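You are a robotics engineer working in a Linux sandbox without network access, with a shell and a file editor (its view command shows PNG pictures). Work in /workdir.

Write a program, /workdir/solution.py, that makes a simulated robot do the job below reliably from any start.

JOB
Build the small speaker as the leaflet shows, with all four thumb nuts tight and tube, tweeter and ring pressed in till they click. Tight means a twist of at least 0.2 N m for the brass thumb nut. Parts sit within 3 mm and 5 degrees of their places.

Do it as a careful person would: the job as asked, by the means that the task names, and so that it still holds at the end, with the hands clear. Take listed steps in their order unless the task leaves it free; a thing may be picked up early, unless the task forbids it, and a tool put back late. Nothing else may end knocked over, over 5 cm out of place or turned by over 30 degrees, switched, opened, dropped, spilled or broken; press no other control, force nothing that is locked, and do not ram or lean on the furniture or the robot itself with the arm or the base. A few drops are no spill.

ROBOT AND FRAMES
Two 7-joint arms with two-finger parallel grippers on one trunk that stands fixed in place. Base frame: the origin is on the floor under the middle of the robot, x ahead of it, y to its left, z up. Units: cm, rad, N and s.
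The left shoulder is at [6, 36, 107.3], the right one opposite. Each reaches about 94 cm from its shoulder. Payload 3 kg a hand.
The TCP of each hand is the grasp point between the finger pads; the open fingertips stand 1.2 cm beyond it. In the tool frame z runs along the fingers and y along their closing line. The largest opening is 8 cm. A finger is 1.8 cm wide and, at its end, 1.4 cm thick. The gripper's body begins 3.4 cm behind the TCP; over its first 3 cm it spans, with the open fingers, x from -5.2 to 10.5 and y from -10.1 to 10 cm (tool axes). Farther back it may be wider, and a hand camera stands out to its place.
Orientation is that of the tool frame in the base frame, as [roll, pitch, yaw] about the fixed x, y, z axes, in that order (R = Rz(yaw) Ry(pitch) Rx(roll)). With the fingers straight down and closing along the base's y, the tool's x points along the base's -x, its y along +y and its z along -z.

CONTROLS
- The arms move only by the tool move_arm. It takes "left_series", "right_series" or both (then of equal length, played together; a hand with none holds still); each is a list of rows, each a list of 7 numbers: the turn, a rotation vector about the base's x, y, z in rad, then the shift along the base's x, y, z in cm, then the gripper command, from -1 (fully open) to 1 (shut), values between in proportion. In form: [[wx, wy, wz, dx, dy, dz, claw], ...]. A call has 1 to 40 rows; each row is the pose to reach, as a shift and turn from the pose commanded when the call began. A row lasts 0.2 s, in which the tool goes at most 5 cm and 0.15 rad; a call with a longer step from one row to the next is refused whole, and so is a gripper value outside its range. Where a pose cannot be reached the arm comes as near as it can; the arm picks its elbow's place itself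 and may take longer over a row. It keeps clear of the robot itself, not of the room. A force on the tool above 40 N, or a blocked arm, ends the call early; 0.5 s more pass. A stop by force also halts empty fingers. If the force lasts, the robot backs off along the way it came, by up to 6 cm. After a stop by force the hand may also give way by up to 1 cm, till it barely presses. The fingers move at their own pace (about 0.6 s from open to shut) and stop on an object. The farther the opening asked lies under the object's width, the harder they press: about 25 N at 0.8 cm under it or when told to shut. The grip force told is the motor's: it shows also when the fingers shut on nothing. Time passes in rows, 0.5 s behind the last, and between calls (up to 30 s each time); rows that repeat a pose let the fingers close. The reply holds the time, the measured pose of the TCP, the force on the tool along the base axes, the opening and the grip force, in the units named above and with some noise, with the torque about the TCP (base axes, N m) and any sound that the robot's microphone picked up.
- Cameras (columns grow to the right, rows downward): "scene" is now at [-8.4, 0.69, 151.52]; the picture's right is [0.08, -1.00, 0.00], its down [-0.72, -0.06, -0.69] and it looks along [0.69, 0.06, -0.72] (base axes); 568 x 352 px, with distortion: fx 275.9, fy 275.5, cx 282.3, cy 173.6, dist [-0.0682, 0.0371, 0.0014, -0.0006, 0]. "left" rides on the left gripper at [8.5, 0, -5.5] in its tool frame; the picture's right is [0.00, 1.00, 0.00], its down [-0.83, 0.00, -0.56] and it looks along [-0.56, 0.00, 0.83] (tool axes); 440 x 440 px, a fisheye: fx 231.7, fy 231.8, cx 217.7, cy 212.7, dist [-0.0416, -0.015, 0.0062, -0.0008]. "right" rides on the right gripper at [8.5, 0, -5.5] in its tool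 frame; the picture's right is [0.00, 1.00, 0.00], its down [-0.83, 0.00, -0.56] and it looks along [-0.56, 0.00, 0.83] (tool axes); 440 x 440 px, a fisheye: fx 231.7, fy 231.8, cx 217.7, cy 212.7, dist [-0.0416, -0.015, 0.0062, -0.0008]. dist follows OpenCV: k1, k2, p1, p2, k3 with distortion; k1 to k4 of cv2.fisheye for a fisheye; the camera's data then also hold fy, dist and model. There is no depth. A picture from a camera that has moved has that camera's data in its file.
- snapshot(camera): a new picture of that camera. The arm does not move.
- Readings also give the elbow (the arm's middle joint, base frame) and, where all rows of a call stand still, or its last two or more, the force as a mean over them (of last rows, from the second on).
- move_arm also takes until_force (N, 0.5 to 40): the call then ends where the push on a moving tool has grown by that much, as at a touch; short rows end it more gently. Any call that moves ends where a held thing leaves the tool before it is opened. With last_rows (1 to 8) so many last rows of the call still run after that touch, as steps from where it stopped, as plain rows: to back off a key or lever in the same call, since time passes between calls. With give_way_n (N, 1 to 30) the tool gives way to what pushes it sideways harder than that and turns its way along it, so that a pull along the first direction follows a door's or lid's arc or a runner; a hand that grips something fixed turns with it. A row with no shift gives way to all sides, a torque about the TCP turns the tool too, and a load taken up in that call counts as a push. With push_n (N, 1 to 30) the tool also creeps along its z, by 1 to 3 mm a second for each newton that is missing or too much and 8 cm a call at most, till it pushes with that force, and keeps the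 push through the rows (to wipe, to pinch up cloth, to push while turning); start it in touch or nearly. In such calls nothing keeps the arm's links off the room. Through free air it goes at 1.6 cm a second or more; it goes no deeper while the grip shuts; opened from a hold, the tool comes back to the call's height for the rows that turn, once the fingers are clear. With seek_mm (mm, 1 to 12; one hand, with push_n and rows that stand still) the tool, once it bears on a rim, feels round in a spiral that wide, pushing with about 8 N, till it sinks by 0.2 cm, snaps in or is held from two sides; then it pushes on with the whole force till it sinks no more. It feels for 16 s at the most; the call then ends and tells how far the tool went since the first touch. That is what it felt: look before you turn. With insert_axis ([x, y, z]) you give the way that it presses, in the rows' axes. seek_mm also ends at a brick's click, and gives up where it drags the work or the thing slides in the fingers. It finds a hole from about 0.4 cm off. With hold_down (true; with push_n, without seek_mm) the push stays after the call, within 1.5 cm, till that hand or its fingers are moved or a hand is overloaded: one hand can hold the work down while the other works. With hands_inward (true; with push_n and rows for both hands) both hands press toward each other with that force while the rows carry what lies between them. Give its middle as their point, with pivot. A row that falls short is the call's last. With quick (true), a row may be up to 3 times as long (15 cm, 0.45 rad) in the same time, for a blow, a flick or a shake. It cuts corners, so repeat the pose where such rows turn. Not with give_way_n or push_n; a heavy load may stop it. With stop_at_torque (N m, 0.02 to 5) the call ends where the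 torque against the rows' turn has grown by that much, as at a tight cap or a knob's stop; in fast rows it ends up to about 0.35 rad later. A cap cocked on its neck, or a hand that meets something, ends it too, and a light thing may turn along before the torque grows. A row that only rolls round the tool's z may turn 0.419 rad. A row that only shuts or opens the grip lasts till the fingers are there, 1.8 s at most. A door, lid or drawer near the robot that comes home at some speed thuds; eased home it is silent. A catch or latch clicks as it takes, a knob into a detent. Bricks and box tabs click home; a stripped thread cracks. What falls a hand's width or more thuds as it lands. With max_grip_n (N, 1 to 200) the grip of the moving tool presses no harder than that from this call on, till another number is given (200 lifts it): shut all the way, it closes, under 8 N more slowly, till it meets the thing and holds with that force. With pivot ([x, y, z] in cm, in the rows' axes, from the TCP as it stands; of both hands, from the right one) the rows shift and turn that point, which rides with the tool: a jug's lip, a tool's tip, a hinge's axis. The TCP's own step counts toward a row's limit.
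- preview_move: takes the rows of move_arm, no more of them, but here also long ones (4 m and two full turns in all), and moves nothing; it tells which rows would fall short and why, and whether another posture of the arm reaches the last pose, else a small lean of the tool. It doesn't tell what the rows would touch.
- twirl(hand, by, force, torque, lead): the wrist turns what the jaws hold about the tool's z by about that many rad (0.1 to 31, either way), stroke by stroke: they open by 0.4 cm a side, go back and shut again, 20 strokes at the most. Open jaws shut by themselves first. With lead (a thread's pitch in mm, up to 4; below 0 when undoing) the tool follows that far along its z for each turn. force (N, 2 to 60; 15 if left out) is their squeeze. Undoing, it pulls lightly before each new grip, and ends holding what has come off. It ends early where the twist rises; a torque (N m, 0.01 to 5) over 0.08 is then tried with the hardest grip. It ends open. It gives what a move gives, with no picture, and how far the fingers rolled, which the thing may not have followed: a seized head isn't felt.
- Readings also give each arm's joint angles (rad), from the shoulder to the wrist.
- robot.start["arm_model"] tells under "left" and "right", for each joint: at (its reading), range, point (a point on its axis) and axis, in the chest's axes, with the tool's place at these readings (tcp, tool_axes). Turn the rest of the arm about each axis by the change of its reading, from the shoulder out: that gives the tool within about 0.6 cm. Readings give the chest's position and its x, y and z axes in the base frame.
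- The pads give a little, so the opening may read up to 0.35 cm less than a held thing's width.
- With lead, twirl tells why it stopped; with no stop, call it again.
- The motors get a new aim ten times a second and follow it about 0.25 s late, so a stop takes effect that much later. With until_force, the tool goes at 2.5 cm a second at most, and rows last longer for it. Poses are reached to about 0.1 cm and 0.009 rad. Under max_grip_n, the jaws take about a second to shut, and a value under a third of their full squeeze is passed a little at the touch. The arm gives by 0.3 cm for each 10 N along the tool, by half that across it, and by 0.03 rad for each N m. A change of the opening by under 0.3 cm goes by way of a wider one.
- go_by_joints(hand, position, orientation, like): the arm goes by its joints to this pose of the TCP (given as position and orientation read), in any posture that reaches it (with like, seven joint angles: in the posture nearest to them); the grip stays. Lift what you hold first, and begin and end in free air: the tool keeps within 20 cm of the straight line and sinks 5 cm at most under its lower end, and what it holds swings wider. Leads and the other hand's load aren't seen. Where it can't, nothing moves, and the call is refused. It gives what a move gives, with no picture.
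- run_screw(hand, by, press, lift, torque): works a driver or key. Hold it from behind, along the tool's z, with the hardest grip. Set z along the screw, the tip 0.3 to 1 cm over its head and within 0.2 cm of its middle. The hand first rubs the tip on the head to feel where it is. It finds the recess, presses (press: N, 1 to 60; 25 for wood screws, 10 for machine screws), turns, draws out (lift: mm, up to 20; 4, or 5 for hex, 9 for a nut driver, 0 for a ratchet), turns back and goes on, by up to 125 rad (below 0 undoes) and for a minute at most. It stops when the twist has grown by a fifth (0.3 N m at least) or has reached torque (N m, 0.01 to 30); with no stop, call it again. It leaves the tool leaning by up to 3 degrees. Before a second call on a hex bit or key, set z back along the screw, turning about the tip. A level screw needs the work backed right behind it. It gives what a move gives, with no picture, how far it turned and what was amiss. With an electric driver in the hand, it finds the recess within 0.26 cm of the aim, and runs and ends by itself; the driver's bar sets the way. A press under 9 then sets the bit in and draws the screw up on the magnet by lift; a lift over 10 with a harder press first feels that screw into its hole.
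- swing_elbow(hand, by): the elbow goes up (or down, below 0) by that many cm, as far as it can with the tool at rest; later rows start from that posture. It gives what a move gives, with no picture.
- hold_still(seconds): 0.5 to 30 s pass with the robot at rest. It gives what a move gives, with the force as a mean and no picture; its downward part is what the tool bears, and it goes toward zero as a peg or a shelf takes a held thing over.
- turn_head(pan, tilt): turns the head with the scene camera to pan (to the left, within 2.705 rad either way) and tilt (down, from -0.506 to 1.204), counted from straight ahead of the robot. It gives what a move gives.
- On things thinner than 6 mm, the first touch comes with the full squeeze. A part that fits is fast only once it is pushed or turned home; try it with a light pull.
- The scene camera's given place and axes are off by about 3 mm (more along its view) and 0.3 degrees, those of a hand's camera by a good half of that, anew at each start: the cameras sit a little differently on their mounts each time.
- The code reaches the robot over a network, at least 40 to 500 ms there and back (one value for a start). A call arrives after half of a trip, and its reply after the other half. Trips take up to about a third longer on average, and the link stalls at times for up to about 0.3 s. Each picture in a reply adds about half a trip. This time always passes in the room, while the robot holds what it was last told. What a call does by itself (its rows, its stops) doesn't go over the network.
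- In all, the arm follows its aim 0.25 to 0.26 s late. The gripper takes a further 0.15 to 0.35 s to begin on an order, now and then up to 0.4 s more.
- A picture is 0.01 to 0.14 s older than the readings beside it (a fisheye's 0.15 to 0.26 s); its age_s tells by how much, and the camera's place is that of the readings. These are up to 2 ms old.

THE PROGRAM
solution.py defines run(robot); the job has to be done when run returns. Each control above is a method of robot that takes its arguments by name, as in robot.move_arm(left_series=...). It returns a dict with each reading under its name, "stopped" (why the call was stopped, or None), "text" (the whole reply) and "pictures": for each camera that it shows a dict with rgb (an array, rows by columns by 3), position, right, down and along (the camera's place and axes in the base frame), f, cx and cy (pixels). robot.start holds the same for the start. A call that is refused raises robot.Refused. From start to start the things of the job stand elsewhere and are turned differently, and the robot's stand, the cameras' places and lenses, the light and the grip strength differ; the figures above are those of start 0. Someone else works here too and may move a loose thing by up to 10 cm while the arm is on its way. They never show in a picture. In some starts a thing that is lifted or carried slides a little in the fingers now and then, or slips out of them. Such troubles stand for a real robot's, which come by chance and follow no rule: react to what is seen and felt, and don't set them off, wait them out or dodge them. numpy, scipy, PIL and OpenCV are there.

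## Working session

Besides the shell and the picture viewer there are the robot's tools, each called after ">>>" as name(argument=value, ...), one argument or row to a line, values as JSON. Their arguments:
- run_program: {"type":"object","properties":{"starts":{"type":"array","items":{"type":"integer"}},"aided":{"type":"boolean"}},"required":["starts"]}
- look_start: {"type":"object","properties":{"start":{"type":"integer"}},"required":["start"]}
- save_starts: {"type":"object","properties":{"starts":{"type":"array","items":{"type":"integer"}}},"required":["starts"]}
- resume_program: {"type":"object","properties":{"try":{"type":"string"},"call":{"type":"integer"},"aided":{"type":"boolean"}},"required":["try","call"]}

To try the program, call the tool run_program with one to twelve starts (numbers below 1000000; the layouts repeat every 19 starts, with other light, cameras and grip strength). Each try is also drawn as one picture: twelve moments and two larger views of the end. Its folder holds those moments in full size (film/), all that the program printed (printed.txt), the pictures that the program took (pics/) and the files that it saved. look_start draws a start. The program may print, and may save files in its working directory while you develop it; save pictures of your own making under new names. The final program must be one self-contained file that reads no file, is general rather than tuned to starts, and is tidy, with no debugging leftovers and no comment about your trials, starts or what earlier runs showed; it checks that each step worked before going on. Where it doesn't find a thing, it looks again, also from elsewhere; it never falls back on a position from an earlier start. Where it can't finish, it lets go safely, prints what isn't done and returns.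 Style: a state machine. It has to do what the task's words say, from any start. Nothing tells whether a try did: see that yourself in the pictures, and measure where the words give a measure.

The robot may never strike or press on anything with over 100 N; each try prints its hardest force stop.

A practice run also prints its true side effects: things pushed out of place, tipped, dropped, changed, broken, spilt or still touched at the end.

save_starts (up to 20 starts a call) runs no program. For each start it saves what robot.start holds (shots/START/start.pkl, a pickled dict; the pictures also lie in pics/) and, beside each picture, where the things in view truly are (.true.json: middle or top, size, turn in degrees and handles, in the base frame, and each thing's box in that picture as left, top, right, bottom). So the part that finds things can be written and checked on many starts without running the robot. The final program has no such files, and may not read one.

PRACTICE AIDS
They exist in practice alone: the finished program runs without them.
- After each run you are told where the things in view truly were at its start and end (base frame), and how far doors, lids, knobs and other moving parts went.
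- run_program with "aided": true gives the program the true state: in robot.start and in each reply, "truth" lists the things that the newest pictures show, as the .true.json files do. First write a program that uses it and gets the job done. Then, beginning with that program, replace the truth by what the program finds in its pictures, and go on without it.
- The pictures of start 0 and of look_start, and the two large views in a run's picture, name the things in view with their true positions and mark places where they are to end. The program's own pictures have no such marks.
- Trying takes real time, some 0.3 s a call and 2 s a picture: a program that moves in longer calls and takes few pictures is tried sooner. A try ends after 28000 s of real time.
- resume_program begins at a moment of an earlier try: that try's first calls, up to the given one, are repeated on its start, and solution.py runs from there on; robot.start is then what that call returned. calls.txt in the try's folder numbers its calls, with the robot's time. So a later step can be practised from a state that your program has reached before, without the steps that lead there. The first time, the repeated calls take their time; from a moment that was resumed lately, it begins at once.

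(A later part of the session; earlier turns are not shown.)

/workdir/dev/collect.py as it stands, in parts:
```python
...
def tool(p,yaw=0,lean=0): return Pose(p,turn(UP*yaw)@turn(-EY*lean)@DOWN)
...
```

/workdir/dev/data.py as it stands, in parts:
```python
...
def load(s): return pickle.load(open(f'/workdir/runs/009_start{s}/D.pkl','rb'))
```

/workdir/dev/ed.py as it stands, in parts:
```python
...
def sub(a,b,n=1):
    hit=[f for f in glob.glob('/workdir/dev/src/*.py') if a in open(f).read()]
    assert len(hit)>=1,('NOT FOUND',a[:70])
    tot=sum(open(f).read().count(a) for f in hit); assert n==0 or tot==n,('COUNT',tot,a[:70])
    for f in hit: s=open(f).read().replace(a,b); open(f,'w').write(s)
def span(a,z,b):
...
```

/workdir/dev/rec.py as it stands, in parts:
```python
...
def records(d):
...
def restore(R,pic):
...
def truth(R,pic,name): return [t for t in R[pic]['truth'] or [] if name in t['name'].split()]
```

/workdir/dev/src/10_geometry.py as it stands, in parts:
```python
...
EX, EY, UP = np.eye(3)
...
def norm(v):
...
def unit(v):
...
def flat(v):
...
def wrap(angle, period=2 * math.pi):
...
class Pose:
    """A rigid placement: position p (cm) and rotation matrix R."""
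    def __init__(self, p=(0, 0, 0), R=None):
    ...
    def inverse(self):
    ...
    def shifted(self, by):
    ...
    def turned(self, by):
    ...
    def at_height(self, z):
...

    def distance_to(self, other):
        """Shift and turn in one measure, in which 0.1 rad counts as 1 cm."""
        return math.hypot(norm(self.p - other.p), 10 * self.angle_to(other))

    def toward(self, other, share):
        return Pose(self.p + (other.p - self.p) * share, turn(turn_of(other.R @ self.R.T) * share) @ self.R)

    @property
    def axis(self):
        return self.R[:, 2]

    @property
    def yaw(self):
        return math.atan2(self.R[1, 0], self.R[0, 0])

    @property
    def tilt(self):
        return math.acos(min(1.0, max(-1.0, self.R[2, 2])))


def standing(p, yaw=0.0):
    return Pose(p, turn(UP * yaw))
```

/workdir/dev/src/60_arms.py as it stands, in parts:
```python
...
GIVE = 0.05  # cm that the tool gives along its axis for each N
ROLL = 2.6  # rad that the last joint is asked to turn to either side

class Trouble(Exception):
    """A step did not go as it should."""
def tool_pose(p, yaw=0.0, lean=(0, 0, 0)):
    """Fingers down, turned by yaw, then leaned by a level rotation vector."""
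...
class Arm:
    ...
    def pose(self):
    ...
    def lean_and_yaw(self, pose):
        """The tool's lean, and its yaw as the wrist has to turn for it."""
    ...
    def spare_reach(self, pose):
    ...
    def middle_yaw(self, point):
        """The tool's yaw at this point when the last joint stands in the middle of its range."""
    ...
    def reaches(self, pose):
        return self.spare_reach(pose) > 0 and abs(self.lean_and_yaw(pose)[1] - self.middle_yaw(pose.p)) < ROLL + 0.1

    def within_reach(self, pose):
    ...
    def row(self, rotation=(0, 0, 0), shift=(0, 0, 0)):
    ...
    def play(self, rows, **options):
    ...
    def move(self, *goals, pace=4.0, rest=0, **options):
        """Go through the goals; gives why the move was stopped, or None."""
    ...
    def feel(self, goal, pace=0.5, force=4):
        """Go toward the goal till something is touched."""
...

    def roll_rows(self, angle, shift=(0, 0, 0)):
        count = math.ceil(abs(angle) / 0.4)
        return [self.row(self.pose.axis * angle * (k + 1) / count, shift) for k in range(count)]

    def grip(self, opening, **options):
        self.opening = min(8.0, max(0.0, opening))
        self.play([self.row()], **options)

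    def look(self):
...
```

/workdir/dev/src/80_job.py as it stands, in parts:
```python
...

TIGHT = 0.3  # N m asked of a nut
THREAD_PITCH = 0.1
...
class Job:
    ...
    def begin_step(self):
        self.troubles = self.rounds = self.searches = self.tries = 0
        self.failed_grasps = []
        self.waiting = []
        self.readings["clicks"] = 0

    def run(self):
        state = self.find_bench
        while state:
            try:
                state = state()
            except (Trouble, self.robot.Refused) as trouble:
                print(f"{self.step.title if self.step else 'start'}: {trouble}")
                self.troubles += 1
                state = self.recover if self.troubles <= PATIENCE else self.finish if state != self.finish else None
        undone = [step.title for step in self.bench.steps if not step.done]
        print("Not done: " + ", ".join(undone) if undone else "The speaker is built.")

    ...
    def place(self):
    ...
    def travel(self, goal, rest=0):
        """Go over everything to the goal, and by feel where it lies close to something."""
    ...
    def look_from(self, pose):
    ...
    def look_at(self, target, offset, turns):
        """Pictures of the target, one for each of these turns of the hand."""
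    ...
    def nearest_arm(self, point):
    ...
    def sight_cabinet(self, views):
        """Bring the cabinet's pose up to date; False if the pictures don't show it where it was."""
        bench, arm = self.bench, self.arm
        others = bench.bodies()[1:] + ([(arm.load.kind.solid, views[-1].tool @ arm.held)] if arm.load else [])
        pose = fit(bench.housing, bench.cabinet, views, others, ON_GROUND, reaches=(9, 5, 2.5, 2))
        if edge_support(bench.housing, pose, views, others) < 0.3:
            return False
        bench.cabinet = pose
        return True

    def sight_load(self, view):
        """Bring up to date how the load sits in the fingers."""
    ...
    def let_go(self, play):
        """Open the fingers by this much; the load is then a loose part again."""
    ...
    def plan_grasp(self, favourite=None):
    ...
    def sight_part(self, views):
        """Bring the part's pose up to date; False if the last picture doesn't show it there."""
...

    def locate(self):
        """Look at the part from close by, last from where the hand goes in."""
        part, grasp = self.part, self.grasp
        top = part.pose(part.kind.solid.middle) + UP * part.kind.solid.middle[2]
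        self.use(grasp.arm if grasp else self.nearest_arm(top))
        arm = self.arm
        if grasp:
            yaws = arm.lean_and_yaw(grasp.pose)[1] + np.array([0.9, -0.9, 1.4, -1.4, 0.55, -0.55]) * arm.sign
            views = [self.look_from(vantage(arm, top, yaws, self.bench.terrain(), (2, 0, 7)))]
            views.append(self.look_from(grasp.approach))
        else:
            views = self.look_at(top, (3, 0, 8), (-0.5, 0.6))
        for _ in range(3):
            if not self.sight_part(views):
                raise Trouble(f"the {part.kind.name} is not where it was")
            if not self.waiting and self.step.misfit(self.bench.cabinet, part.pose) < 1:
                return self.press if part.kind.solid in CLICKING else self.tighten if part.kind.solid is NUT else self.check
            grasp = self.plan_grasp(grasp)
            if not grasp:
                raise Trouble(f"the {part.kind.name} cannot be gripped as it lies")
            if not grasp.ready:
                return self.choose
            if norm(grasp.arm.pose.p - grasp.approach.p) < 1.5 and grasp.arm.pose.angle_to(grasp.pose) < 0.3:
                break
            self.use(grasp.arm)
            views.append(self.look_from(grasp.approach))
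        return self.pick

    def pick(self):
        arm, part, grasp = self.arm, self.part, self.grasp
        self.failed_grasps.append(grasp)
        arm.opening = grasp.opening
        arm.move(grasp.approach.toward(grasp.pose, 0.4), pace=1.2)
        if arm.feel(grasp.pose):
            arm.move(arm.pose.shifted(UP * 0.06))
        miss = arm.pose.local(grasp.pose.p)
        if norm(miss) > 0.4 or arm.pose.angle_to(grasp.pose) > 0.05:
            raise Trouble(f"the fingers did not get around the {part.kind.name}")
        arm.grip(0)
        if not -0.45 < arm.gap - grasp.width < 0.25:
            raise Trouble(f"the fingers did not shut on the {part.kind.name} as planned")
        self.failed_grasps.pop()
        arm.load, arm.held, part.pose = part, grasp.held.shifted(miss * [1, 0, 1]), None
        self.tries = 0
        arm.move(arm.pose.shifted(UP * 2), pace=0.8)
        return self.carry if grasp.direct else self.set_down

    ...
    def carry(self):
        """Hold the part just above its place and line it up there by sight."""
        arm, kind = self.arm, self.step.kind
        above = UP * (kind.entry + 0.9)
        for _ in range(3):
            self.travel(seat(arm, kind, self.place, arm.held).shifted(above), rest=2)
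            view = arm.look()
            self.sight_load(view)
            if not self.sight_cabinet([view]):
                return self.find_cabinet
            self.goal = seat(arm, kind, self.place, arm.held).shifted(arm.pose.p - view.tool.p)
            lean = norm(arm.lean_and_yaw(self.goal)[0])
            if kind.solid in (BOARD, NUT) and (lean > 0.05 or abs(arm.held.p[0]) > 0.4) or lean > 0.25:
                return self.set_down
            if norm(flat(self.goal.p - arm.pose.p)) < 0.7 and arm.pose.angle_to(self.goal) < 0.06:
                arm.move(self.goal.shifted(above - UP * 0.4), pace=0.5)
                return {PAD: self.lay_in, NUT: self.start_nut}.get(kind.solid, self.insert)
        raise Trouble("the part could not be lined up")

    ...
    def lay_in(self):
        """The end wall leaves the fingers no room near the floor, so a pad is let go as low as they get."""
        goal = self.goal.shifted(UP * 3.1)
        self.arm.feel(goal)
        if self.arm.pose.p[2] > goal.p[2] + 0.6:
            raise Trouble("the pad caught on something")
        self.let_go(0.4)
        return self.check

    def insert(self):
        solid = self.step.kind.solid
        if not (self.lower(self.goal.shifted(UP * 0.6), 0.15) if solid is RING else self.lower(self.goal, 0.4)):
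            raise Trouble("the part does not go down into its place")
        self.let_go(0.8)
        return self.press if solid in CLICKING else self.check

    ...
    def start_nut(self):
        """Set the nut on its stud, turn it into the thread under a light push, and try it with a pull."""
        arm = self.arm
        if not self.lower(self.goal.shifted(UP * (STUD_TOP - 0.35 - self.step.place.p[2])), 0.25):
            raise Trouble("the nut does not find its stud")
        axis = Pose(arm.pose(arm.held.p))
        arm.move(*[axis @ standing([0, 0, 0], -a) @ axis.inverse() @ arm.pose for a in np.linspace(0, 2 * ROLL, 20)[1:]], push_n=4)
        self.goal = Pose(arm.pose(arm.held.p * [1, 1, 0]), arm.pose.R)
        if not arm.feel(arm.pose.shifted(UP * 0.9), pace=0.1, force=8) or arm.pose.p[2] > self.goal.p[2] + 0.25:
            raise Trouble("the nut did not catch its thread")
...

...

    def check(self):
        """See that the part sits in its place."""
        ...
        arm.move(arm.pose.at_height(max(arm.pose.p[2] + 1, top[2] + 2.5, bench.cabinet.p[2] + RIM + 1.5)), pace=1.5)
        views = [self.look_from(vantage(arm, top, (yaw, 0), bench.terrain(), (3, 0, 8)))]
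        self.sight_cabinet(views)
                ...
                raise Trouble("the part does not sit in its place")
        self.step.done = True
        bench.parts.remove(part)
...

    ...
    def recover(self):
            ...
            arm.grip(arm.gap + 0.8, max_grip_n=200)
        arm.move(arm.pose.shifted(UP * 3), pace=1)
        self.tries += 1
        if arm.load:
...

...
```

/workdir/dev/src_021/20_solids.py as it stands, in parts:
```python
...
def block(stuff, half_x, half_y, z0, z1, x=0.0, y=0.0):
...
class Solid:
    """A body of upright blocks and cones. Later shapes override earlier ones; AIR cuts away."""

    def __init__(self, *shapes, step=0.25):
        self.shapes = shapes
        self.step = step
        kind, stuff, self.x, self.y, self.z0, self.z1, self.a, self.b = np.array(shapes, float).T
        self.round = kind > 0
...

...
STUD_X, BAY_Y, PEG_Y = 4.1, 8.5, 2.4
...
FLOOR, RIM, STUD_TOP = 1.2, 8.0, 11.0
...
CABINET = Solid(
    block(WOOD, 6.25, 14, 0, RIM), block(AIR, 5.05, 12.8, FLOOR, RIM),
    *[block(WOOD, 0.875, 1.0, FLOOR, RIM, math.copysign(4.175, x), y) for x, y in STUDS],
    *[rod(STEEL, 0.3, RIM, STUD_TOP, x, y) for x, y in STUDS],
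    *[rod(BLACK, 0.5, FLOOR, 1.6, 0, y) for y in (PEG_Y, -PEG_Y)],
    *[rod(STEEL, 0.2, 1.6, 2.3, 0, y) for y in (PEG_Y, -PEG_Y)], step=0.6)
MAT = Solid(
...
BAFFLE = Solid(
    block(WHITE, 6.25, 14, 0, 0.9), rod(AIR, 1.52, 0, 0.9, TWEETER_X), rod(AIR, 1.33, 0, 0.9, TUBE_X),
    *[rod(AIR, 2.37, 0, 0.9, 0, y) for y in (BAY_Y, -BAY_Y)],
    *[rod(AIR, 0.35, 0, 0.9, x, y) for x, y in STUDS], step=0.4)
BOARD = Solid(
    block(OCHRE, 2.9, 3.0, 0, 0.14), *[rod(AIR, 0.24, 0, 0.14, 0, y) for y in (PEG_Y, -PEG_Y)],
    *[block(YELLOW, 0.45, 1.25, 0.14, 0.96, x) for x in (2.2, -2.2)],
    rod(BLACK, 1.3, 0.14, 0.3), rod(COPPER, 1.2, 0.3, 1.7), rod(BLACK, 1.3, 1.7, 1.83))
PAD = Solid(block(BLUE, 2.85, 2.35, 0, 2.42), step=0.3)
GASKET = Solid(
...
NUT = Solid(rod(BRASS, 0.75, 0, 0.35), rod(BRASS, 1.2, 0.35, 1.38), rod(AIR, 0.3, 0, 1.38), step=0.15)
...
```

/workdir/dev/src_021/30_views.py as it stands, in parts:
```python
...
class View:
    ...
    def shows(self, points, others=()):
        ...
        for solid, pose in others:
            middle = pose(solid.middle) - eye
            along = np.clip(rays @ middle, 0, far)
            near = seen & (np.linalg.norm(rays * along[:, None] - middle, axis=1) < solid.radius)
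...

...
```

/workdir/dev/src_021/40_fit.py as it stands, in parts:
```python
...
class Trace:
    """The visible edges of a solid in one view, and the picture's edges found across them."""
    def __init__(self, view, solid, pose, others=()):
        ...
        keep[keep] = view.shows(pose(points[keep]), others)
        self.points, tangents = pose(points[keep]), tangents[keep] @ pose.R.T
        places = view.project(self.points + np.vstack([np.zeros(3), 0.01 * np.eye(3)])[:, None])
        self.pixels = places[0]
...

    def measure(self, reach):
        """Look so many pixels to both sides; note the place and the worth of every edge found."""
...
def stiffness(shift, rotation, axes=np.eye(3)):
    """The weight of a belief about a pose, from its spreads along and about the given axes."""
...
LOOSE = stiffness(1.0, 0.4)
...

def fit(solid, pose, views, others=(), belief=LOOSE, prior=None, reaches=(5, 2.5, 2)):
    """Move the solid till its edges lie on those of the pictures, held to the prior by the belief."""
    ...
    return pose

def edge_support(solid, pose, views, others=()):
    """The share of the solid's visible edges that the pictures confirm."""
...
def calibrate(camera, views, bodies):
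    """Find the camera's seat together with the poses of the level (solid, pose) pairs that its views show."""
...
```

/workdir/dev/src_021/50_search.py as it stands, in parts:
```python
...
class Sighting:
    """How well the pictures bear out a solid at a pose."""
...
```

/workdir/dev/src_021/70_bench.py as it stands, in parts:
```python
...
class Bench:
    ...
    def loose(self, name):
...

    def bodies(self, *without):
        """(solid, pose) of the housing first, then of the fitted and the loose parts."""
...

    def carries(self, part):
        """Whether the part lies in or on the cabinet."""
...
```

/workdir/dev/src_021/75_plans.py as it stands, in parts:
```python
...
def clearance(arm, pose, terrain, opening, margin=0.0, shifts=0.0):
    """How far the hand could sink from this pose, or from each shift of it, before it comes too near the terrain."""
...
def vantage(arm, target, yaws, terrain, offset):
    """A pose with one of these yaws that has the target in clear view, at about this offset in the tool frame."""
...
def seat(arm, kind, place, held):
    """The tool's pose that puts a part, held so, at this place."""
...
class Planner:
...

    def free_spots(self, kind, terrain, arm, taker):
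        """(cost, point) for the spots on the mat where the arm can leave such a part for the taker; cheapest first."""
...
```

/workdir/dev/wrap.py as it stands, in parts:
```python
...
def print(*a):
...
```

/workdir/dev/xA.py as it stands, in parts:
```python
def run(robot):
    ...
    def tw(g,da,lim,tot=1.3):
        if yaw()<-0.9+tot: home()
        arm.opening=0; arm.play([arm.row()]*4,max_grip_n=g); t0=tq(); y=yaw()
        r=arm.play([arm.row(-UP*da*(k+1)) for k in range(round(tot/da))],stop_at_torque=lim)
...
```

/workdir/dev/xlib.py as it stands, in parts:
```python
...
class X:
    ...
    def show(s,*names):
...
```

```bash
cd /workdir/dev; cat > /tmp/e.py <<'E'
import sys; sys.path.insert(0,'/workdir/dev')
from ed import *
sub('''    def __init__(self, *shapes, step=0.25):
        self.shapes = shapes
        self.step = step
''','''    def __init__(self, *shapes, step=0.25, rounding=0.0):
        self.shapes = shapes
        self.step = step
        self.rounding = rounding
''')
sub('''        self.points, tangents = pose(points[keep]), tangents[keep] @ pose.R.T
''','''        facing = abs((unit(np.cross(probes, tangents)) * outs).sum(1, keepdims=True))
        inset = solid.rounding * outs * (math.sqrt(2) - 1 / facing.clip(math.sqrt(0.5)))
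        self.points, tangents = pose((points - inset)[keep]), tangents[keep] @ pose.R.T
''')
span('def fit(solid','        middle = pose(solid.middle)\n        jacobians','''def fit(solid, pose, views, others=(), belief=LOOSE, reaches=(5, 2.5, 2), riders=()):
    """Move the solid, held back by the belief, till its edges lie on those of the pictures.

    The riders, (solid, place on it) pairs, move along and are matched too."""
    prior = pose
    for reach in reaches:
        group = [(solid, pose)] + [(rider, pose @ place) for rider, place in riders]
        traces = [Trace(view, *body, [*others, *group[:k], *group[k + 1:]]).measure(reach + 1)
                  for view in views for k, body in enumerate(group)]
''')
E
python /tmp/e.py; grep -n "prior=" src/*.py; cat > t_pad.py <<'E'
import sys,glob
from rec import *
C=[]
for d in sorted(glob.glob('/workdir/runs/021_*')):
    R=records(d); seen=set()
    for pic,r in R.items():
        k=r['done'].index(False) if False in r['done'] else -1
        if k in (1,2) and r['state'] in ('carry','check') and (k,r['state']) not in seen:
            seen.add((k,r['state'])); j=restore(R,pic); C.append((r['state'],j,view(R,pic,j),truth(R,pic,'pad')))
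for hx,hy,h,ro in ((2.85,2.35,2.42,0),(2.9,2.4,2.5,0.3),(2.9,2.4,2.5,0.45),(2.9,2.4,2.5,0.6),(2.87,2.37,2.47,0.4)):
    S=Solid(block(BLUE,hx,hy,0,h),step=0.3,rounding=ro); E={'carry':[],'check':[]}
    for st,j,v,T in C:
        if st=='carry': O=[]; p0=v.tool@j.arm.held; p=fit(S,p0,[v],belief=stiffness((0.2,0.03,0.01),(0.002,0.002,0.01),v.tool.R))
        else: O=j.bench.bodies(j.part); p0=j.place; p=fit(S,j.place,[v],O,ON_GROUND,reaches=(9,5,3,2))
        t=min((np.array(t['centre']) for t in T),key=lambda c:norm(c-p.p))
        E[st].append([*(p(UP*1.25)-t),edge_support(S,p,[v],O),(p0(UP*1.25)-t)[0]])
    for k in E: print(hx,hy,h,ro,k,np.mean(E[k],0),np.std(E[k],0))
E
OMP_NUM_THREADS=1 python t_pad.py
```

```text
2.85 2.35 2.42 0 carry [ 0.17   0.023 -0.078  0.63  -0.007] [0.056 0.034 0.048 0.055 0.084]
2.85 2.35 2.42 0 check [-0.095 -0.003  0.008  0.544  0.173] [0.049 0.05  0.013 0.035 0.086]
2.9 2.4 2.5 0.3 carry [ 0.087  0.023 -0.075  0.586 -0.007] [0.055 0.034 0.048 0.076 0.084]
2.9 2.4 2.5 0.3 check [-0.082 -0.005  0.008  0.501  0.173] [0.049 0.045 0.013 0.044 0.086]
2.9 2.4 2.5 0.45 carry [ 0.009  0.014 -0.075  0.417 -0.007] [0.058 0.037 0.053 0.075 0.084]
2.9 2.4 2.5 0.45 check [-0.048 -0.005  0.008  0.535  0.173] [0.054 0.048 0.013 0.043 0.086]
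2.9 2.4 2.5 0.6 carry [-0.068 -0.007 -0.078  0.341 -0.007] [0.061 0.043 0.052 0.025 0.084]
2.9 2.4 2.5 0.6 check [ 0.003 -0.007  0.008  0.537  0.173] [0.058 0.049 0.013 0.033 0.086]
2.87 2.37 2.47 0.4 carry [ 0.006  0.    -0.076  0.368 -0.007] [0.061 0.045 0.053 0.037 0.084]
2.87 2.37 2.47 0.4 check [-0.027 -0.004  0.008  0.556  0.173] [0.056 0.05  0.013 0.042 0.086]
```

```bash
cd /workdir/dev; grep -h -m1 "part baffle" ../runs/021_*/log.txt | awk '{print $(NF-2)}' | tr '\n' ' '; echo; for f in ../runs/021_*/log.txt; do grep -m2 "cab None" $f | sed -E 's/.*ERR//; s/tilt.*//' | tr '\n' ' '; echo; done; python - <<'E'
s=open('t_pad.py').read()
s=s.replace("((2.85,2.35,2.42,0),(2.9,2.4,2.5,0.3),(2.9,2.4,2.5,0.45),(2.9,2.4,2.5,0.6),(2.87,2.37,2.47,0.4))","((2.9,2.4,2.5,0.15),(2.9,2.4,2.5,0.25),(2.9,2.4,2.5,0.35),(2.85,2.4,2.5,0.25),(2.85,2.38,2.45,0.2),(2.8,2.4,2.5,0.25))")
s=s.replace("p0=v.tool@j.arm.held;","p0=(v.tool@j.arm.held).shifted(UP*0.075);")
open('t_pad.py','w').write(s)
E
OMP_NUM_THREADS=1 python t_pad.py
```

```text
74.47] 74.44] ] 74.53] 74.48] 74.47] 74.43] ] 74.48] 74.52] 74.52] ] 
 [ 0.02 -0.08 -0.02]   [ 0.03 -0.09 -0.03]  
 [ 0.06  0.   -0.04]   [ 0.05  0.01 -0.07]  
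 [ 0.07 -0.03 -0.09]   [ 0.1  -0.05 -0.03]  
 [ 0.02  0.01 -0.07]   [ 0.    0.   -0.02]  
 [ 0.03 -0.06 -0.06]   [ 0.03 -0.1  -0.05]  
 [ 0.06  0.03 -0.05]   [ 0.06  0.02 -0.04]  
 [ 0.03 -0.01 -0.01]   [ 0.05 -0.03 -0.1 ]  
 [ 0.    0.06 -0.05]   [-0.02  0.02 -0.01]  
 [ 0.09  0.   -0.07]   [ 0.09 -0.01 -0.04]  
 [ 0.07 -0.05 -0.05]   [ 0.09 -0.02 -0.02]  
 [-0.02  0.02 -0.09]   [-0.04 -0.   -0.01]  
 [ 0.04 -0.03 -0.06]   [ 0.05 -0.06 -0.04]  
2.9 2.4 2.5 0.15 carry [ 0.116  0.015 -0.012  0.463 -0.007] [0.057 0.033 0.052 0.09  0.084]
2.9 2.4 2.5 0.15 check [-0.14  -0.005  0.008  0.434  0.173] [0.054 0.046 0.013 0.032 0.086]
2.9 2.4 2.5 0.25 carry [ 0.067  0.02  -0.01   0.579 -0.007] [0.055 0.033 0.049 0.09  0.084]
2.9 2.4 2.5 0.25 check [-0.095 -0.005  0.008  0.475  0.173] [0.05  0.045 0.013 0.043 0.086]
2.9 2.4 2.5 0.35 carry [ 0.017  0.023 -0.003  0.596 -0.007] [0.054 0.035 0.047 0.061 0.084]
2.9 2.4 2.5 0.35 check [-0.071 -0.004  0.008  0.516  0.173] [0.051 0.046 0.013 0.048 0.086]
2.85 2.4 2.5 0.25 carry [ 0.021  0.022 -0.007  0.591 -0.007] [0.055 0.033 0.047 0.067 0.084]
2.85 2.4 2.5 0.25 check [-0.056 -0.003  0.008  0.5    0.173] [0.05  0.045 0.013 0.052 0.086]
2.85 2.38 2.45 0.2 carry [ 0.04   0.023 -0.003  0.62  -0.007] [0.054 0.035 0.047 0.059 0.084]
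2.85 2.38 2.45 0.2 check [-0.052 -0.003  0.008  0.544  0.173] [0.049 0.047 0.013 0.051 0.086]
2.8 2.4 2.5 0.25 carry [-0.025  0.023 -0.005  0.559 -0.007] [0.055 0.034 0.049 0.05  0.084]
2.8 2.4 2.5 0.25 check [-0.024 -0.002  0.008  0.509  0.173] [0.053 0.047 0.013 0.053 0.086]
```

```bash
cd /workdir/dev; cat > /tmp/e.py <<'E'
import sys; sys.path.insert(0,'/workdir/dev')
from ed import *
sub('PAD = Solid(block(BLUE, 2.85, 2.35, 0, 2.42), step=0.3)','PAD = Solid(block(BLUE, 2.85, 2.38, 0, 2.47), step=0.3, rounding=0.27)')
E
python /tmp/e.py; cat > t_cab.py <<'E'
import sys,glob
from rec import *
C=[]
for d in sorted(glob.glob('/workdir/runs/021_*')):
    R=records(d); pic=min(p for p in R if R[p]['state']!='survey' and R[p]['state']!='find_bench'); j=restore(R,pic)
    for a in j.arms:
        P=[p for p in R if R[p]['cam']==a.side][:5]
        C.append((a.camera,[view(R,p,j) for p in P],j.bench.cabinet,j.bench.loose('baffle')[0].pose,truth(R,1,'cabinet')[0]['centre'],truth(R,1,'baffle')[0]['centre']))
for ro in (0,0.08,0.16):
    CABINET.rounding=ro; E=[]
    for cam,V,c,b,tc,tb in C:
        c2,b2=calibrate(cam,V,[(CABINET,c),(BAFFLE,b)])
        E.append([*(c2.p-[tc[0],tc[1],73.8]),*(b2.p-[tb[0],tb[1],74.5]),edge_support(CABINET,c2,V),math.degrees(c2.yaw)])
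        for v in V: v._slopes=v._odds=None
    print(ro,np.mean(E,0),np.std(E,0))
E
time OMP_NUM_THREADS=1 python t_cab.py
```

```text
0 [ 0.043 -0.02  -0.046 -0.006 -0.016 -0.016  0.601  0.024] [0.036 0.04  0.026 0.036 0.038 0.025 0.022 0.175]
0.08 [ 0.019 -0.02  -0.01  -0.005 -0.016 -0.013  0.612  0.02 ] [0.036 0.04  0.026 0.036 0.038 0.026 0.021 0.174]
0.16 [-0.004 -0.021  0.027 -0.004 -0.016 -0.01   0.601  0.022] [0.036 0.04  0.026 0.036 0.038 0.026 0.02  0.174]
real	0m25.022s
user	0m24.242s
sys	0m0.669s
```

```bash
cd /workdir/dev; cat > /tmp/e.py <<'E'
import sys; sys.path.insert(0,'/workdir/dev')
from ed import *
sub('for y in (PEG_Y, -PEG_Y)], step=0.6)','for y in (PEG_Y, -PEG_Y)], step=0.6, rounding=0.1)')
span('    def bodies(self, *without):','    def carries','''    @property
    def fittings(self):
        """(solid, place) of the fitted parts that show."""
        inside = (BOARD, PAD, BAFFLE) if self.closed else ()
        return [(step.kind.solid, step.place) for step in self.steps if step.done and step.kind.solid not in inside]

    def loose_bodies(self, *without):
        return [(part.kind.solid, part.pose) for part in self.parts if part.pose and part not in without]

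    def bodies(self, *without):
        """(solid, pose) of the housing, of the fitted parts, and of the loose ones but for those given."""
        return ([(self.housing, self.cabinet)] + [(solid, self.cabinet @ place) for solid, place in self.fittings]
                + self.loose_bodies(*without))

''')
span('        others = bench.bodies()[1:] +','        bench.cabinet = pose\n        return True','''        others = bench.loose_bodies() + ([(arm.load.kind.solid, views[-1].tool @ arm.held)] if arm.load else [])
        riders = [(solid, place) for solid, place in bench.fittings if solid is not PAD]
        pose = fit(bench.housing, bench.cabinet, views, others, ON_GROUND, (9, 5, 2.5, 2), riders)
        if edge_support(bench.housing, pose, views, others + [(solid, pose @ place) for solid, place in riders]) < 0.3:
            return False
''')
sub('ROLL = 2.6 ','ROLL = 2.45 ')
sub('''        return self.spare_reach(pose) > 0 and abs(self.lean_and_yaw(pose)[1] - self.middle_yaw(pose.p)) < ROLL + 0.1
''','''        lean, yaw = self.lean_and_yaw(pose)
        return self.spare_reach(pose) > 0 and abs(yaw - self.middle_yaw(pose.p)) < ROLL + 0.2 - 0.7 * norm(lean)
''')
span('    def roll_rows','    def grip(','''    def roll_rows(self, angle, step=0.4, shift=(0, 0, 0)):
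        """Rows that turn the upright tool by this angle, clockwise as seen from above."""
        count = math.ceil(abs(angle) / step)
        return [self.row(-UP * angle * (k + 1) / count, shift) for k in range(count)]

''')
# job
sub('TIGHT = 0.3  # N m asked of a nut','SEATED, TIGHT = 0.12, 0.27  # N m at which a nut bears on the woofer, and at which it counts as tight')
sub('''                self.troubles += 1
''','''                self.troubles += 1
                if state in (self.locate, self.pick) and self.grasp:
                    self.failed_grasps.append(self.grasp)
''')
sub('''        self.failed_grasps.append(grasp)
        arm.opening''','''        arm.opening''')
sub('''        self.failed_grasps.pop()
''','')
span('            if not self.waiting and self.step.misfit','            grasp = self.plan_grasp(grasp)','''            if not self.waiting and self.next_in_place():
                return self.next_in_place()
''')
sub('''    def locate(self):''','''    def next_in_place(self):
        """The state that goes on with the part where it lies; None if it has to be picked up."""
        part, solid = self.part, self.part.kind.solid
        off = self.place.inverse() @ part.pose
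        if solid is NUT and norm(flat(off.p)) < 0.35 and off.tilt < 0.15 and off.p[2] < 0.5:
            self.goal = tool_pose(self.place(UP * off.p[2] + self.step.kind.grip.p))
            return self.reach_nut
        if solid is PAD and self.bench.carries(part) and off(solid.middle)[2] < 2.3:
            return self.nudge_pad
        if self.step.misfit(self.bench.cabinet, part.pose) < 1:
            return self.press if solid in CLICKING else self.check
        return None

    def locate(self):''')
span('        above = UP * (kind.entry + 0.9)','            self.goal = seat(arm, kind, self.place, arm.held).shifted(arm.pose.p','''        above = UP * (kind.entry + 0.9)
        if kind.solid is BAFFLE:
            self.travel(seat(arm, kind, self.place, arm.held).shifted(UP * 12).turned(-EY * 0.6), rest=2)
            if not self.sight_cabinet([arm.look()]):
                return self.find_cabinet
        for _ in range(3):
            self.travel(seat(arm, kind, self.place, arm.held).shifted(above), rest=2)
            view = arm.look()
            self.sight_load(view)
            if kind.solid is not BAFFLE and not self.sight_cabinet([view]):
                return self.find_cabinet
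''')
sub('''"""Hold the part just above its place and line it up there by sight."""''','''"""Hold the part just above its place and line it up by sight; the baffle is first tipped to see past it."""''')
sub('goal = self.goal.shifted(UP * 3.1)','goal = self.goal.at_height(self.bench.cabinet.p[2] + RIM - 0.4)')
sub('''    def insert(self):''','''    def nudge_pad(self):
        """Draw a pad over the cabinet's floor toward its place, under the fingertips."""
        self.use(self.nearest_arm(self.place.p))
        arm = self.arm
        arm.opening = 0.8
        path = self.planner.drag_path(arm, self.part, self.place)
        self.nudges += 1
        if not path or self.nudges > PATIENCE:
            raise Trouble("the pad cannot be drawn to its place")
        self.travel(path[0].shifted(UP * 0.7))
        arm.feel(path[0].shifted(-UP * 0.4), pace=0.15, force=1.5)
        if abs(arm.pose.p[2] - path[0].p[2]) > 0.35:
            raise Trouble("the fingertips missed the pad")
        arm.move(*[pose.at_height(arm.aim.p[2] - 0.08) for pose in path], pace=0.15, push_n=2)
        arm.move(arm.pose.shifted(UP), pace=0.5)
        self.part.pose = path[-1] @ path[0].inverse() @ self.part.pose
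        return self.check

    def insert(self):''')
span('''        self.goal = Pose(arm.pose(arm.held.p * [1, 1, 0]), arm.pose.R)''','    def check(self):','''        self.goal = tool_pose(arm.pose(arm.held.p * [1, 1, 0]), arm.lean_and_yaw(arm.pose)[1])
        if not arm.feel(arm.pose.shifted(UP * 0.9), pace=0.1, force=8) or arm.pose.p[2] > self.goal.p[2] + 0.25:
            raise Trouble("the nut did not catch its thread")
        self.let_go(0.9)
        arm.move(self.goal)
        return self.spin_nut

    def reach_nut(self):
        """Put the open fingers around a nut that is on its thread already."""
        self.use(self.nearest_arm(self.goal.p))
        self.arm.opening = self.step.kind.width + 0.9
        self.travel(self.goal)
        return self.spin_nut

    def wind_back(self, yaw):
        """Open the fingers and turn them back around the nut, to this yaw from the wrist's middle."""
        arm = self.arm
        arm.opening = self.step.kind.width + 0.9
        shift = self.goal.p - arm.aim.p
        back = arm.lean_and_yaw(arm.aim)[1] - arm.middle_yaw(self.goal.p) - yaw
        arm.play([arm.row(), arm.row(shift=shift), *arm.roll_rows(back, shift=shift)], max_grip_n=200)

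    def spin_nut(self):
        """Run the nut down in long strokes, with a grip so light that it slips before the thread is strained."""
        arm, kind = self.arm, self.step.kind
        lowest = self.place(kind.grip.p)[2]
        for _ in range(11):
            self.goal = self.goal.at_height(max(lowest, self.goal.p[2] - THREAD_PITCH * ROLL / math.pi))
            self.wind_back(ROLL)
            arm.opening = 0
            stopped = arm.play([arm.row(), *arm.roll_rows(2 * ROLL)], max_grip_n=15, stop_at_torque=SEATED)["stopped"]
            if abs(arm.gap - kind.width) > 0.4:
                raise Trouble("the nut is not between the fingers")
            if stopped:
                return self.tighten
        raise Trouble("the nut does not come to bear")

    def tighten(self):
        """Turn the nut slowly, with the full grip, till it has stood up to the twist three times."""
        arm = self.arm
        self.wind_back(2.0)
        arm.grip(0)
        stops = slips = 0
        while stops < 3 and slips < 3:
            stopped = "torque" in str(arm.play(arm.roll_rows(1.1, step=0.07), stop_at_torque=TIGHT)["stopped"])
            stops, slips = stops + stopped, slips + (not stopped)
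        arm.grip(self.step.kind.width + 0.9)
        if stops < 3:
            raise Trouble("the nut did not come tight")
        self.part.pose = self.place
        return self.check

''')
span('''        views = [self.look_from(vantage(arm, top, (yaw, 0), bench.terrain(), (3, 0, 8)))]''','        self.step.done = True','''        views = [self.look_from(vantage(arm, top, (yaw, 0), bench.terrain(), (7.5 if solid is PAD else 3, 0, 8)))]
        self.sight_cabinet(views)
        others = bench.bodies(part)
        seen = Sighting(solid, fit(solid, self.place, views, others, ON_GROUND, (9, 5, 3, 2)), views, others)
        if (seen.good or solid is PAD and seen.edges > 0.4 and seen.colour > 0.85) and (
                solid is PAD or self.step.misfit(bench.cabinet, seen.pose) < 1):
            part.pose = seen.pose
        else:
            views += self.look_at(top, (5, 0, 9), (0.9,))
            self.sight_cabinet(views)
            part.pose = part.pose if self.nudges else self.place
            if not self.sight_part(views):
                raise Trouble("the part is not to be seen in its place")
        misfit = self.step.misfit(bench.cabinet, part.pose)
        if misfit > min(1, 0.65 + 0.1 * self.nudges) and self.next_in_place() == self.nudge_pad:
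            return self.nudge_pad
        if misfit > 1:
            raise Trouble("the part does not sit in its place")
''')
sub('self.troubles = self.rounds = self.searches = self.tries = 0','self.troubles = self.rounds = self.searches = self.tries = self.nudges = 0')
sub('''        arm.move(arm.pose.shifted(UP * 3), pace=1)
        self.tries''','''        if arm.load and arm.feel(arm.pose.shifted(UP * 1.5), force=7):
            self.let_go(0.8)
        arm.move(arm.pose.shifted(UP * 3), pace=1)
        self.tries''')
sub('''    def free_spots(self''','''    def drag_path(self, arm, part, place):
        """Poses of the tool that draw a pad, under the fingertips, as far toward the place as there is room; or None."""
        cabinet, terrain = self.bench.cabinet, self.bench.terrain(part)
        pad = standing(part.pose(PAD.middle) + UP * PAD.middle[2] / abs(part.pose.axis[2]), part.pose.yaw)
        spin = wrap(place.yaw - pad.yaw, math.pi)
        # A pad follows a turn only while it slides, so a turn comes with a detour toward the cabinet's middle.
        detour = unit(flat(cabinet.p - place.p)) * min(1.5, 15 * abs(spin)) * (abs(spin) > 0.04)
        way = [standing(place.p + by, pad.yaw + spin).at_height(pad.p[2]) for by in (detour, 0)]
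        holds = sorted(itertools.product((0, -0.6, 0.6, -1.2, 1.2), (0, -0.7, 0.7, -1.3, 1.3), np.arange(-0.6, 0.61, 0.1)), key=norm)
        for share, margin, (x, y, yaw) in itertools.product((1, 0.5, 0.25), (0.25, 0), holds):
            start = tool_pose(pad([x, y, 1.2]), cabinet.yaw + yaw)
            path = [start] + [pad.toward(goal, share) @ pad.inverse() @ start for goal in way]
            if all(arm.reaches(pose) and clearance(arm, pose, terrain, arm.opening, margin) > -0.05
                   for pose in [start, *arm.way(start, path[1:], 0.8)]):
                return path
        return None

    def free_spots(self''')
E
python /tmp/e.py; cat fake.py; cat fakes.sh
```

```text
"""Kinematic stand-in for the robot: catches Python, logic and planning errors. usage: fake.py start [move] [slip]"""
import glob,sys,os,json,pickle
SRC=''.join(open(f).read() for f in sorted(glob.glob('/workdir/dev/src/*.py')))+open('/workdir/dev/wrap.py').read()
fn='/tmp/fake_src_%d.py'%os.getpid(); open(fn,'w').write(SRC); exec(compile(SRC,fn,'exec'))
COL=np.zeros((16,3))
for k,(m,_) in TONES.items(): r=m[0]+m[1]/2; g=m[0]-m[1]/2; COL[k]=np.exp([r,g,g-m[2]])
class B:
    def __init__(s,name,solid,pose): s.name=name; s.solid=solid; s.pose=pose; s.fixed=False; s.turns=0; s.snapped=False
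class Fake:
    class Refused(Exception): pass
    def __init__(s,n,opts):
        s.opts=opts; s.rng=np.random.default_rng(n); n%=19; s.start=pickle.load(open(f'/workdir/shots/{n}/start.pkl','rb')); s.t=0; s.B=[]; T={}
        for c in ('scene','left','right'):
            for t in json.load(open(f'/workdir/shots/{n}/pics/000_{c}.true.json'))['things']: T[t['name'],tuple(t['centre'])]=t
        for t in T.values():
            k=[k for k in list(KINDS)+['cabinet'] if k in t['name'].split()][0]; S=CABINET if k=='cabinet' else KINDS[k].solid
            R=turn(UP*math.radians(t['yaw']+90)); c=np.array(t['centre'])
            if k=='cabinet': s.mat=B('mat',MAT,standing(c*[1,1,0]+[-7.45,0,73.8]))
            if t['tilt']>1:
                d=c-s.mat.pose.p; e=np.abs(d[:2])-MAT.high[:2]; out=np.eye(3)[e.argmax()]*np.sign(d) if t['tilt']<20 or e.max()>-2 else turn(UP*s.rng.uniform(0,6))@EX
                R=turn(np.cross(UP,out)*math.radians(t['tilt']))@R; P=Pose(c-R@S.middle,R)
            else: P=Pose([*c[:2],t['foot_top_z'][0]],R)
            s.B.append(B(t['name'],S,P))
        s.cab=s.B[0]; s.rd=dict(s.start); s.rd['clicks']=0; s.arm={h:Arm(None,s.rd,h) for h in('left','right')}
        s.P={h:s.arm[h].pose for h in s.arm}; s.gap={h:8.0 for h in s.arm}; s.hold={h:None for h in s.arm}; s.rays={}; s.heard=[]; s.moved=False; s.slips=0
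    def reply(s,stopped=None):
        r={'t':s.t,'stopped':stopped,'text':'','pictures':{}}
        for h,P in s.P.items():
            R=P.R; r.update({h+'_position':P.p.round(2).tolist(),h+'_orientation':[math.atan2(R[2,1],R[2,2]),-math.asin(R[2,0]),P.yaw],h+'_force':[0,0,0],h+'_ft_torque':[0,0,0],h+'_finger_gap':s.gap[h],h+'_gripper_force':25*bool(s.hold[h]),h+'_joint angles':[0]*6+[s.j7(h)]})
        if s.heard: r['heard']=', '.join(s.heard); s.heard=[]
        return r
    def j7(s,h): a=s.arm[h]; return -wrap(a.lean_and_yaw(s.P[h])[1]-a.middle_yaw(s.P[h].p))
    def floor(s,b):
        "lowest z of b's origin"
        for st in leaflet():
            P=s.cab.pose@st.place
            if st.kind.solid is b.solid and norm(flat(P.p-b.pose.p))<0.3 and b.pose.tilt<0.3: return P.p[2]+(0.6*max(0,1-b.turns/40) if b.solid is NUT else 0),P
        pts=b.pose(b.solid.creases[0]); return b.pose.p[2]+(Terrain(s.mat.pose,[(o.solid,o.pose) for o in s.B if o is not b]).height(pts)-pts[:,2]).max(),None
    def drop(s,b):
        if b.pose.tilt<0.6: b.pose=b.pose.levelled()
        z,P=s.floor(b); b.pose=b.pose.at_height(z)
        if P: b.pose=Pose(P.p,b.pose.R).at_height(z); b.fixed=True
    def touching(s,h):
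        if s.P[h].p[2]>90: return
        pts=s.P[h](np.vstack([fingers(s.gap[h]+0.2),HAND_BODY]))+UP*0.03
        if pts[:,2].min()<73: return s.mat
        for b in s.B+[s.mat]:
            if s.hold[h] and b is s.hold[h][0]: continue
            q=b.pose.local(pts); q=q[(abs(q-b.solid.middle)<b.solid.high-b.solid.middle).all(1)]
            if len(q) and b.solid.stuff_at(q).any(): return b
    def claw(s,h,o):
        if s.hold[h]:
            if o>s.gap[h]:
                b=s.hold[h][0]; s.hold[h]=None; s.gap[h]=o
                if b is not s.cab: s.drop(b)
            return
        best=None
        if o<s.gap[h]-0.05 and s.P[h].p[2]<90:
            g=np.array(list(itertools.product(np.linspace(-.9,.9,7),np.arange(-s.gap[h]/2,s.gap[h]/2,0.04),np.linspace(-.7,1.18,14))))
            for b in s.B:
                if norm(b.pose(b.solid.middle)-s.P[h].p)>b.solid.radius+3: continue
                y=g[b.solid.stuff_at(b.pose.local(s.P[h](g)))>0,1]
                if len(y) and np.ptp(y)>o and (not best or np.ptp(y)>np.ptp(best[1])): best=b,y
        if not best: s.gap[h]=o; return
        b,y=best; s.gap[h]=float(np.ptp(y))-0.05 if b.solid is not BAFFLE else 1.95
        if not b.fixed and b is not s.cab and b.solid is not BAFFLE: b.pose=b.pose.shifted(s.P[h].R[:,1]*(y.min()+y.max())/2)
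        s.hold[h]=b,s.P[h].inverse()@b.pose
    def move_arm(s,until_force=None,push_n=None,seek_mm=None,max_grip_n=None,stop_at_torque=None,**k):
        (key,rows),=k.items(); h=key.split('_')[0]; P0=s.P[h]; last=P0; s.t+=0.8; stop=None
        if not 1<=len(rows)<=40: raise s.Refused('rows')
        Q=[Pose(P0.p+r[3:6],turn(r[:3])@P0.R) for r in rows]
        for P,r in zip(Q,rows):
            if norm(P.p-last.p)>5 or P.angle_to(last)>(0.419 if norm(P.axis-last.axis)<1e-3 and norm(P.p-last.p)<1e-3 else 0.15) or abs(r[6])>1: raise s.Refused('step %s %s'%(norm(P.p-last.p),P.angle_to(last)))
            last=P
        for P,r in zip(Q,rows):
            A=s.P[h]; s.t+=max(0.2,norm(P.p-A.p)/2.5 if until_force else 0); n=max(1,int(norm(P.p-A.p)/(0.1 if until_force else 1.5)))
            if s.arm[h].spare_reach(P)<-0.3: log('   !! beyond reach',s.arm[h].spare_reach(P),P.p); s.warn('reach')
            fl=None
            for i in range(n):
                was=s.P[h]; s.P[h]=A.toward(P,(i+1)/n); b=s.touching(h)
                if b and s.P[h].p[2]<=was.p[2]+1e-3:
                    log('   !! touch',b.name)
                    if until_force and b.fixed and b.solid in CLICKING and not b.snapped: b.snapped=True; s.heard.append('snap')
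                    elif not until_force: s.warn('hit '+b.name)
                    if until_force: stop='the force on the tool changed by as much as was asked'
                if s.hold[h] and not stop:
                    b,rel=s.hold[h]; N=s.P[h]@rel
                    if b is s.cab or b.solid in (BAFFLE,WOOFER) and b.fixed and abs(N.p[2]-b.pose.p[2])<0.01:
                        d=N.p-b.pose.p
                        for o in s.B:
                            if o.fixed or o is s.cab: o.pose=o.pose.shifted(d)
                        continue
                    if b.solid is NUT and b.turns>2 and N.p[2]>b.pose.p[2]+0.02: stop='the force on the tool changed by as much as was asked'
                    else:
                        old=b.pose; b.pose=N; b.fixed=False
                        if N.p[2]<90:
                            z,pl=fl=fl if until_force and fl else s.floor(b)
                            if pl and b.solid is NUT and N.p[2]<z+0.7: b.turns-=wrap(N.yaw-old.yaw)
                            if N.p[2]<z-0.02 and N.p[2]<=old.p[2]+1e-3 and not (pl and b.turns):
                                if until_force: stop='the force on the tool changed by as much as was asked'; b.pose=old
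                                else: log('   !! load hits'); s.warn('load hit')
                                if pl and b.solid in(TUBE,TWEETER) and not b.snapped: b.snapped=True; s.heard.append('snap')
                if stop: s.P[h]=was; break
            if stop: break
            if abs(s.j7(h))>2.87: log('   !! j7',s.j7(h)); s.warn('j7')
            s.claw(h,(1-r[6])*4)
            if 'slip' in s.opts and s.hold[h] and norm(flat(P.p-A.p))>1.5 and s.slips<2 and s.rng.random()<0.015:
                s.slips+=1; b=s.hold[h][0]; s.hold[h]=None; s.gap[h]=0; s.drop(b); log('   !! SLIP',b.name,b.pose.p); stop='the held thing left the tool'; break
            if 'move' in s.opts and not s.hold[h]:
                for b in s.B[1:]:
                    if not b.fixed and b.solid not in(BAFFLE,GASKET) and norm(b.pose.p-P.p)<14 and s.moved<2 and s.rng.random()<0.004:
                        s.moved+=1; b.pose=b.pose.shifted(turn(UP*s.rng.uniform(0,6))@EX*s.rng.uniform(3,10)); s.drop(b); log('   !! MOVED',b.name,b.pose.p)
        return s.reply(stop)
    W=[]
    def warn(s,w):
        if w not in s.W: s.W.append(w)
    def twirl(s,hand,by,**k):
        s.claw(hand,0); s.t+=15
        if not s.hold[hand]: return s.reply('the grip shut on nothing')
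        b=s.hold[hand][0]; b.turns+=by; s.claw(hand,s.gap[hand]+0.8); return s.reply('the twist at the wrist rose to the torque asked for' if b.turns>40 else None)
    def turn_head(s,**k): return s.reply()
    def hold_still(s,**k): return s.reply()
    def snapshot(s,camera):
        p=dict(s.start['pictures'][camera]); s.t+=0.4
        if camera!='scene': C=s.P[camera]@CAMERA_MOUNT; p.update(position=C.p,right=C.R[:,0],down=C.R[:,1],along=C.R[:,2])
        v=View(p,Camera()); H,W=v.rgb.shape[:2]
        if camera not in s.rays: s.rays[camera]=v._own_rays(np.stack(np.meshgrid(np.arange(W),np.arange(H)),-1).reshape(-1,2)+s.rng.uniform(-.25,.25,(H*W,2)))
        r=s.rays[camera]@v.pose.R.T; e=v.pose.p; D=np.where(r[:,2]<-0.05,(73-e[2])/r[:,2],1e3); S=np.full(len(r),PINE)
        for b in s.B+[s.mat]:
            m=b.pose(b.solid.middle)-e; a=r@m; i=np.nonzero(m@m-a*a<b.solid.radius**2)[0]
            o=b.pose.local(e); q=r[i]@b.pose.R; t0=(b.solid.low-o)/(q+1e-12); t1=(b.solid.high-o)/(q+1e-12); i=i[np.minimum(t0,t1).max(1)<np.minimum(np.maximum(t0,t1).min(1),D[i])]
            for j in np.array_split(i,len(i)//8000+1) if len(i) else ():
                d,st=b.solid.cast(o,r[j]@b.pose.R); k=d<D[j]; D[j[k]]=d[k]; S[j[k]]=st[k]
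        X=(r*D[:,None]).reshape(H,W,3).astype(np.float32); nz=unit(np.cross(np.gradient(X,axis=0),np.gradient(X,axis=1)))
        sh=0.85+0.2*abs(nz[...,2:])+0.08*nz[...,:1]+0.05*nz[...,1:2]
        p['rgb']=np.clip(cv2.GaussianBlur(COL[S].reshape(H,W,3)*sh-12,(0,0),0.6),0,255).astype(np.uint8)
        T=[dict(name=b.name,centre=b.pose(b.solid.middle).round(2),tilt=round(math.degrees(b.pose.tilt)),yaw=math.degrees(b.pose.yaw)-90) for b in s.B]
        return {'pictures':{camera:p},'stopped':None,'text':'','truth':T}
if __name__=='__main__':
    n=int(sys.argv[1]); d=f'/tmp/fake/{n}'; os.makedirs(d,exist_ok=True); os.chdir(d); f=Fake(n,sys.argv[2:]); _bi.print('--',n); run(f); _bi.print(n,'warn',f.W,'loose',[b.name for b in f.B[1:] if not b.fixed]); os.remove(fn)
#!/bin/bash
# fakes.sh "starts" [opts]
export OMP_NUM_THREADS=1 OPENBLAS_NUM_THREADS=1; cd /workdir/dev; S=$1; shift
echo $S | tr ' ' '\n' | xargs -P2 -I{} sh -c "timeout 700 python fake.py {} $* > /tmp/fake/out{}.txt 2>&1"
for i in $S; do tail -n +2 /tmp/fake/out$i.txt | uniq -c | cut -c6-130 | sed 's/^ 1 //' | tr '\n' ';'; echo " slides $(grep -c '== slide' /tmp/fake/$i/log.txt) setdowns $(grep -A3 '== set_down' /tmp/fake/$i/log.txt | grep -o 'load [a-z]*' | cut -c6- | tr '\n' ' ')"; done
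```

```bash
cd /workdir/dev; cat > /tmp/e.py <<'E'
import sys; sys.path.insert(0,'/workdir/dev')
from ed import *
span('''        self.wind_back(2.0)''','''        self.part.pose = self.place
        return self.check''','''        stops = 0
        for _ in range(4):
            self.wind_back(1.5)
            arm.grip(0)
            while stops < 3 and "torque" in str(arm.play(arm.roll_rows(1.25, step=0.07), stop_at_torque=TIGHT)["stopped"]):
                stops += 1
            if stops == 3:
                arm.grip(self.step.kind.width + 0.9)
                self.part.pose = self.place
                return self.check
        raise Trouble("the nut did not come tight")
XX''')
sub('''XX        self.part.pose = self.place
        return self.check
''','')
s=open('fake.py').read()
s=s.replace("""            if stop: break
            if abs(s.j7""","""            if stop_at_torque and s.hold[h] and s.hold[h][0].turns>40: stop='the torque grew'
            if push_n and not s.hold[h]:
                for b in s.B:
                    if b.solid is PAD and norm(b.pose.p+UP*3.7-A.p)<2.2: b.pose=(P@A.inverse()@b.pose).at_height(b.pose.p[2]); b.fixed=True
            if stop: break
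            if abs(s.j7""")
s=s.replace("b.fixed=True\n    def touching","b.fixed=True\n        if P and b.solid is PAD and 'off' in s.opts: b.pose=b.pose.shifted(s.rng.uniform(-1,1,3)*[0.3,0.7,0]).turned(UP*s.rng.uniform(-0.1,0.1))\n    def touching")
s=s.replace("elif not until_force: s.warn","elif not until_force and not push_n: s.warn")
s=s.replace("norm(P.axis-last.axis)<1e-3","norm(P.axis-last.axis)<4e-3")
open('fake.py','w').write(s)
E
python /tmp/e.py; time ./fakes.sh "8 9 11 15" off
```

```text
The speaker is built.;t 930 calls 473 pics 90 cpu 59 mem 219;8 warn [] loose []; slides 3 setdowns 
The speaker is built.;t 882 calls 445 pics 84 cpu 58 mem 217;9 warn [] loose []; slides 1 setdowns 
The speaker is built.;t 937 calls 479 pics 94 cpu 71 mem 220;11 warn [] loose []; slides 0 setdowns woofer woofer nut 
The speaker is built.;t 1005 calls 511 pics 99 cpu 74 mem 220;15 warn [] loose []; slides 5 setdowns pad woofer 
real	2m14.320s
user	4m14.644s
sys	0m8.354s
```

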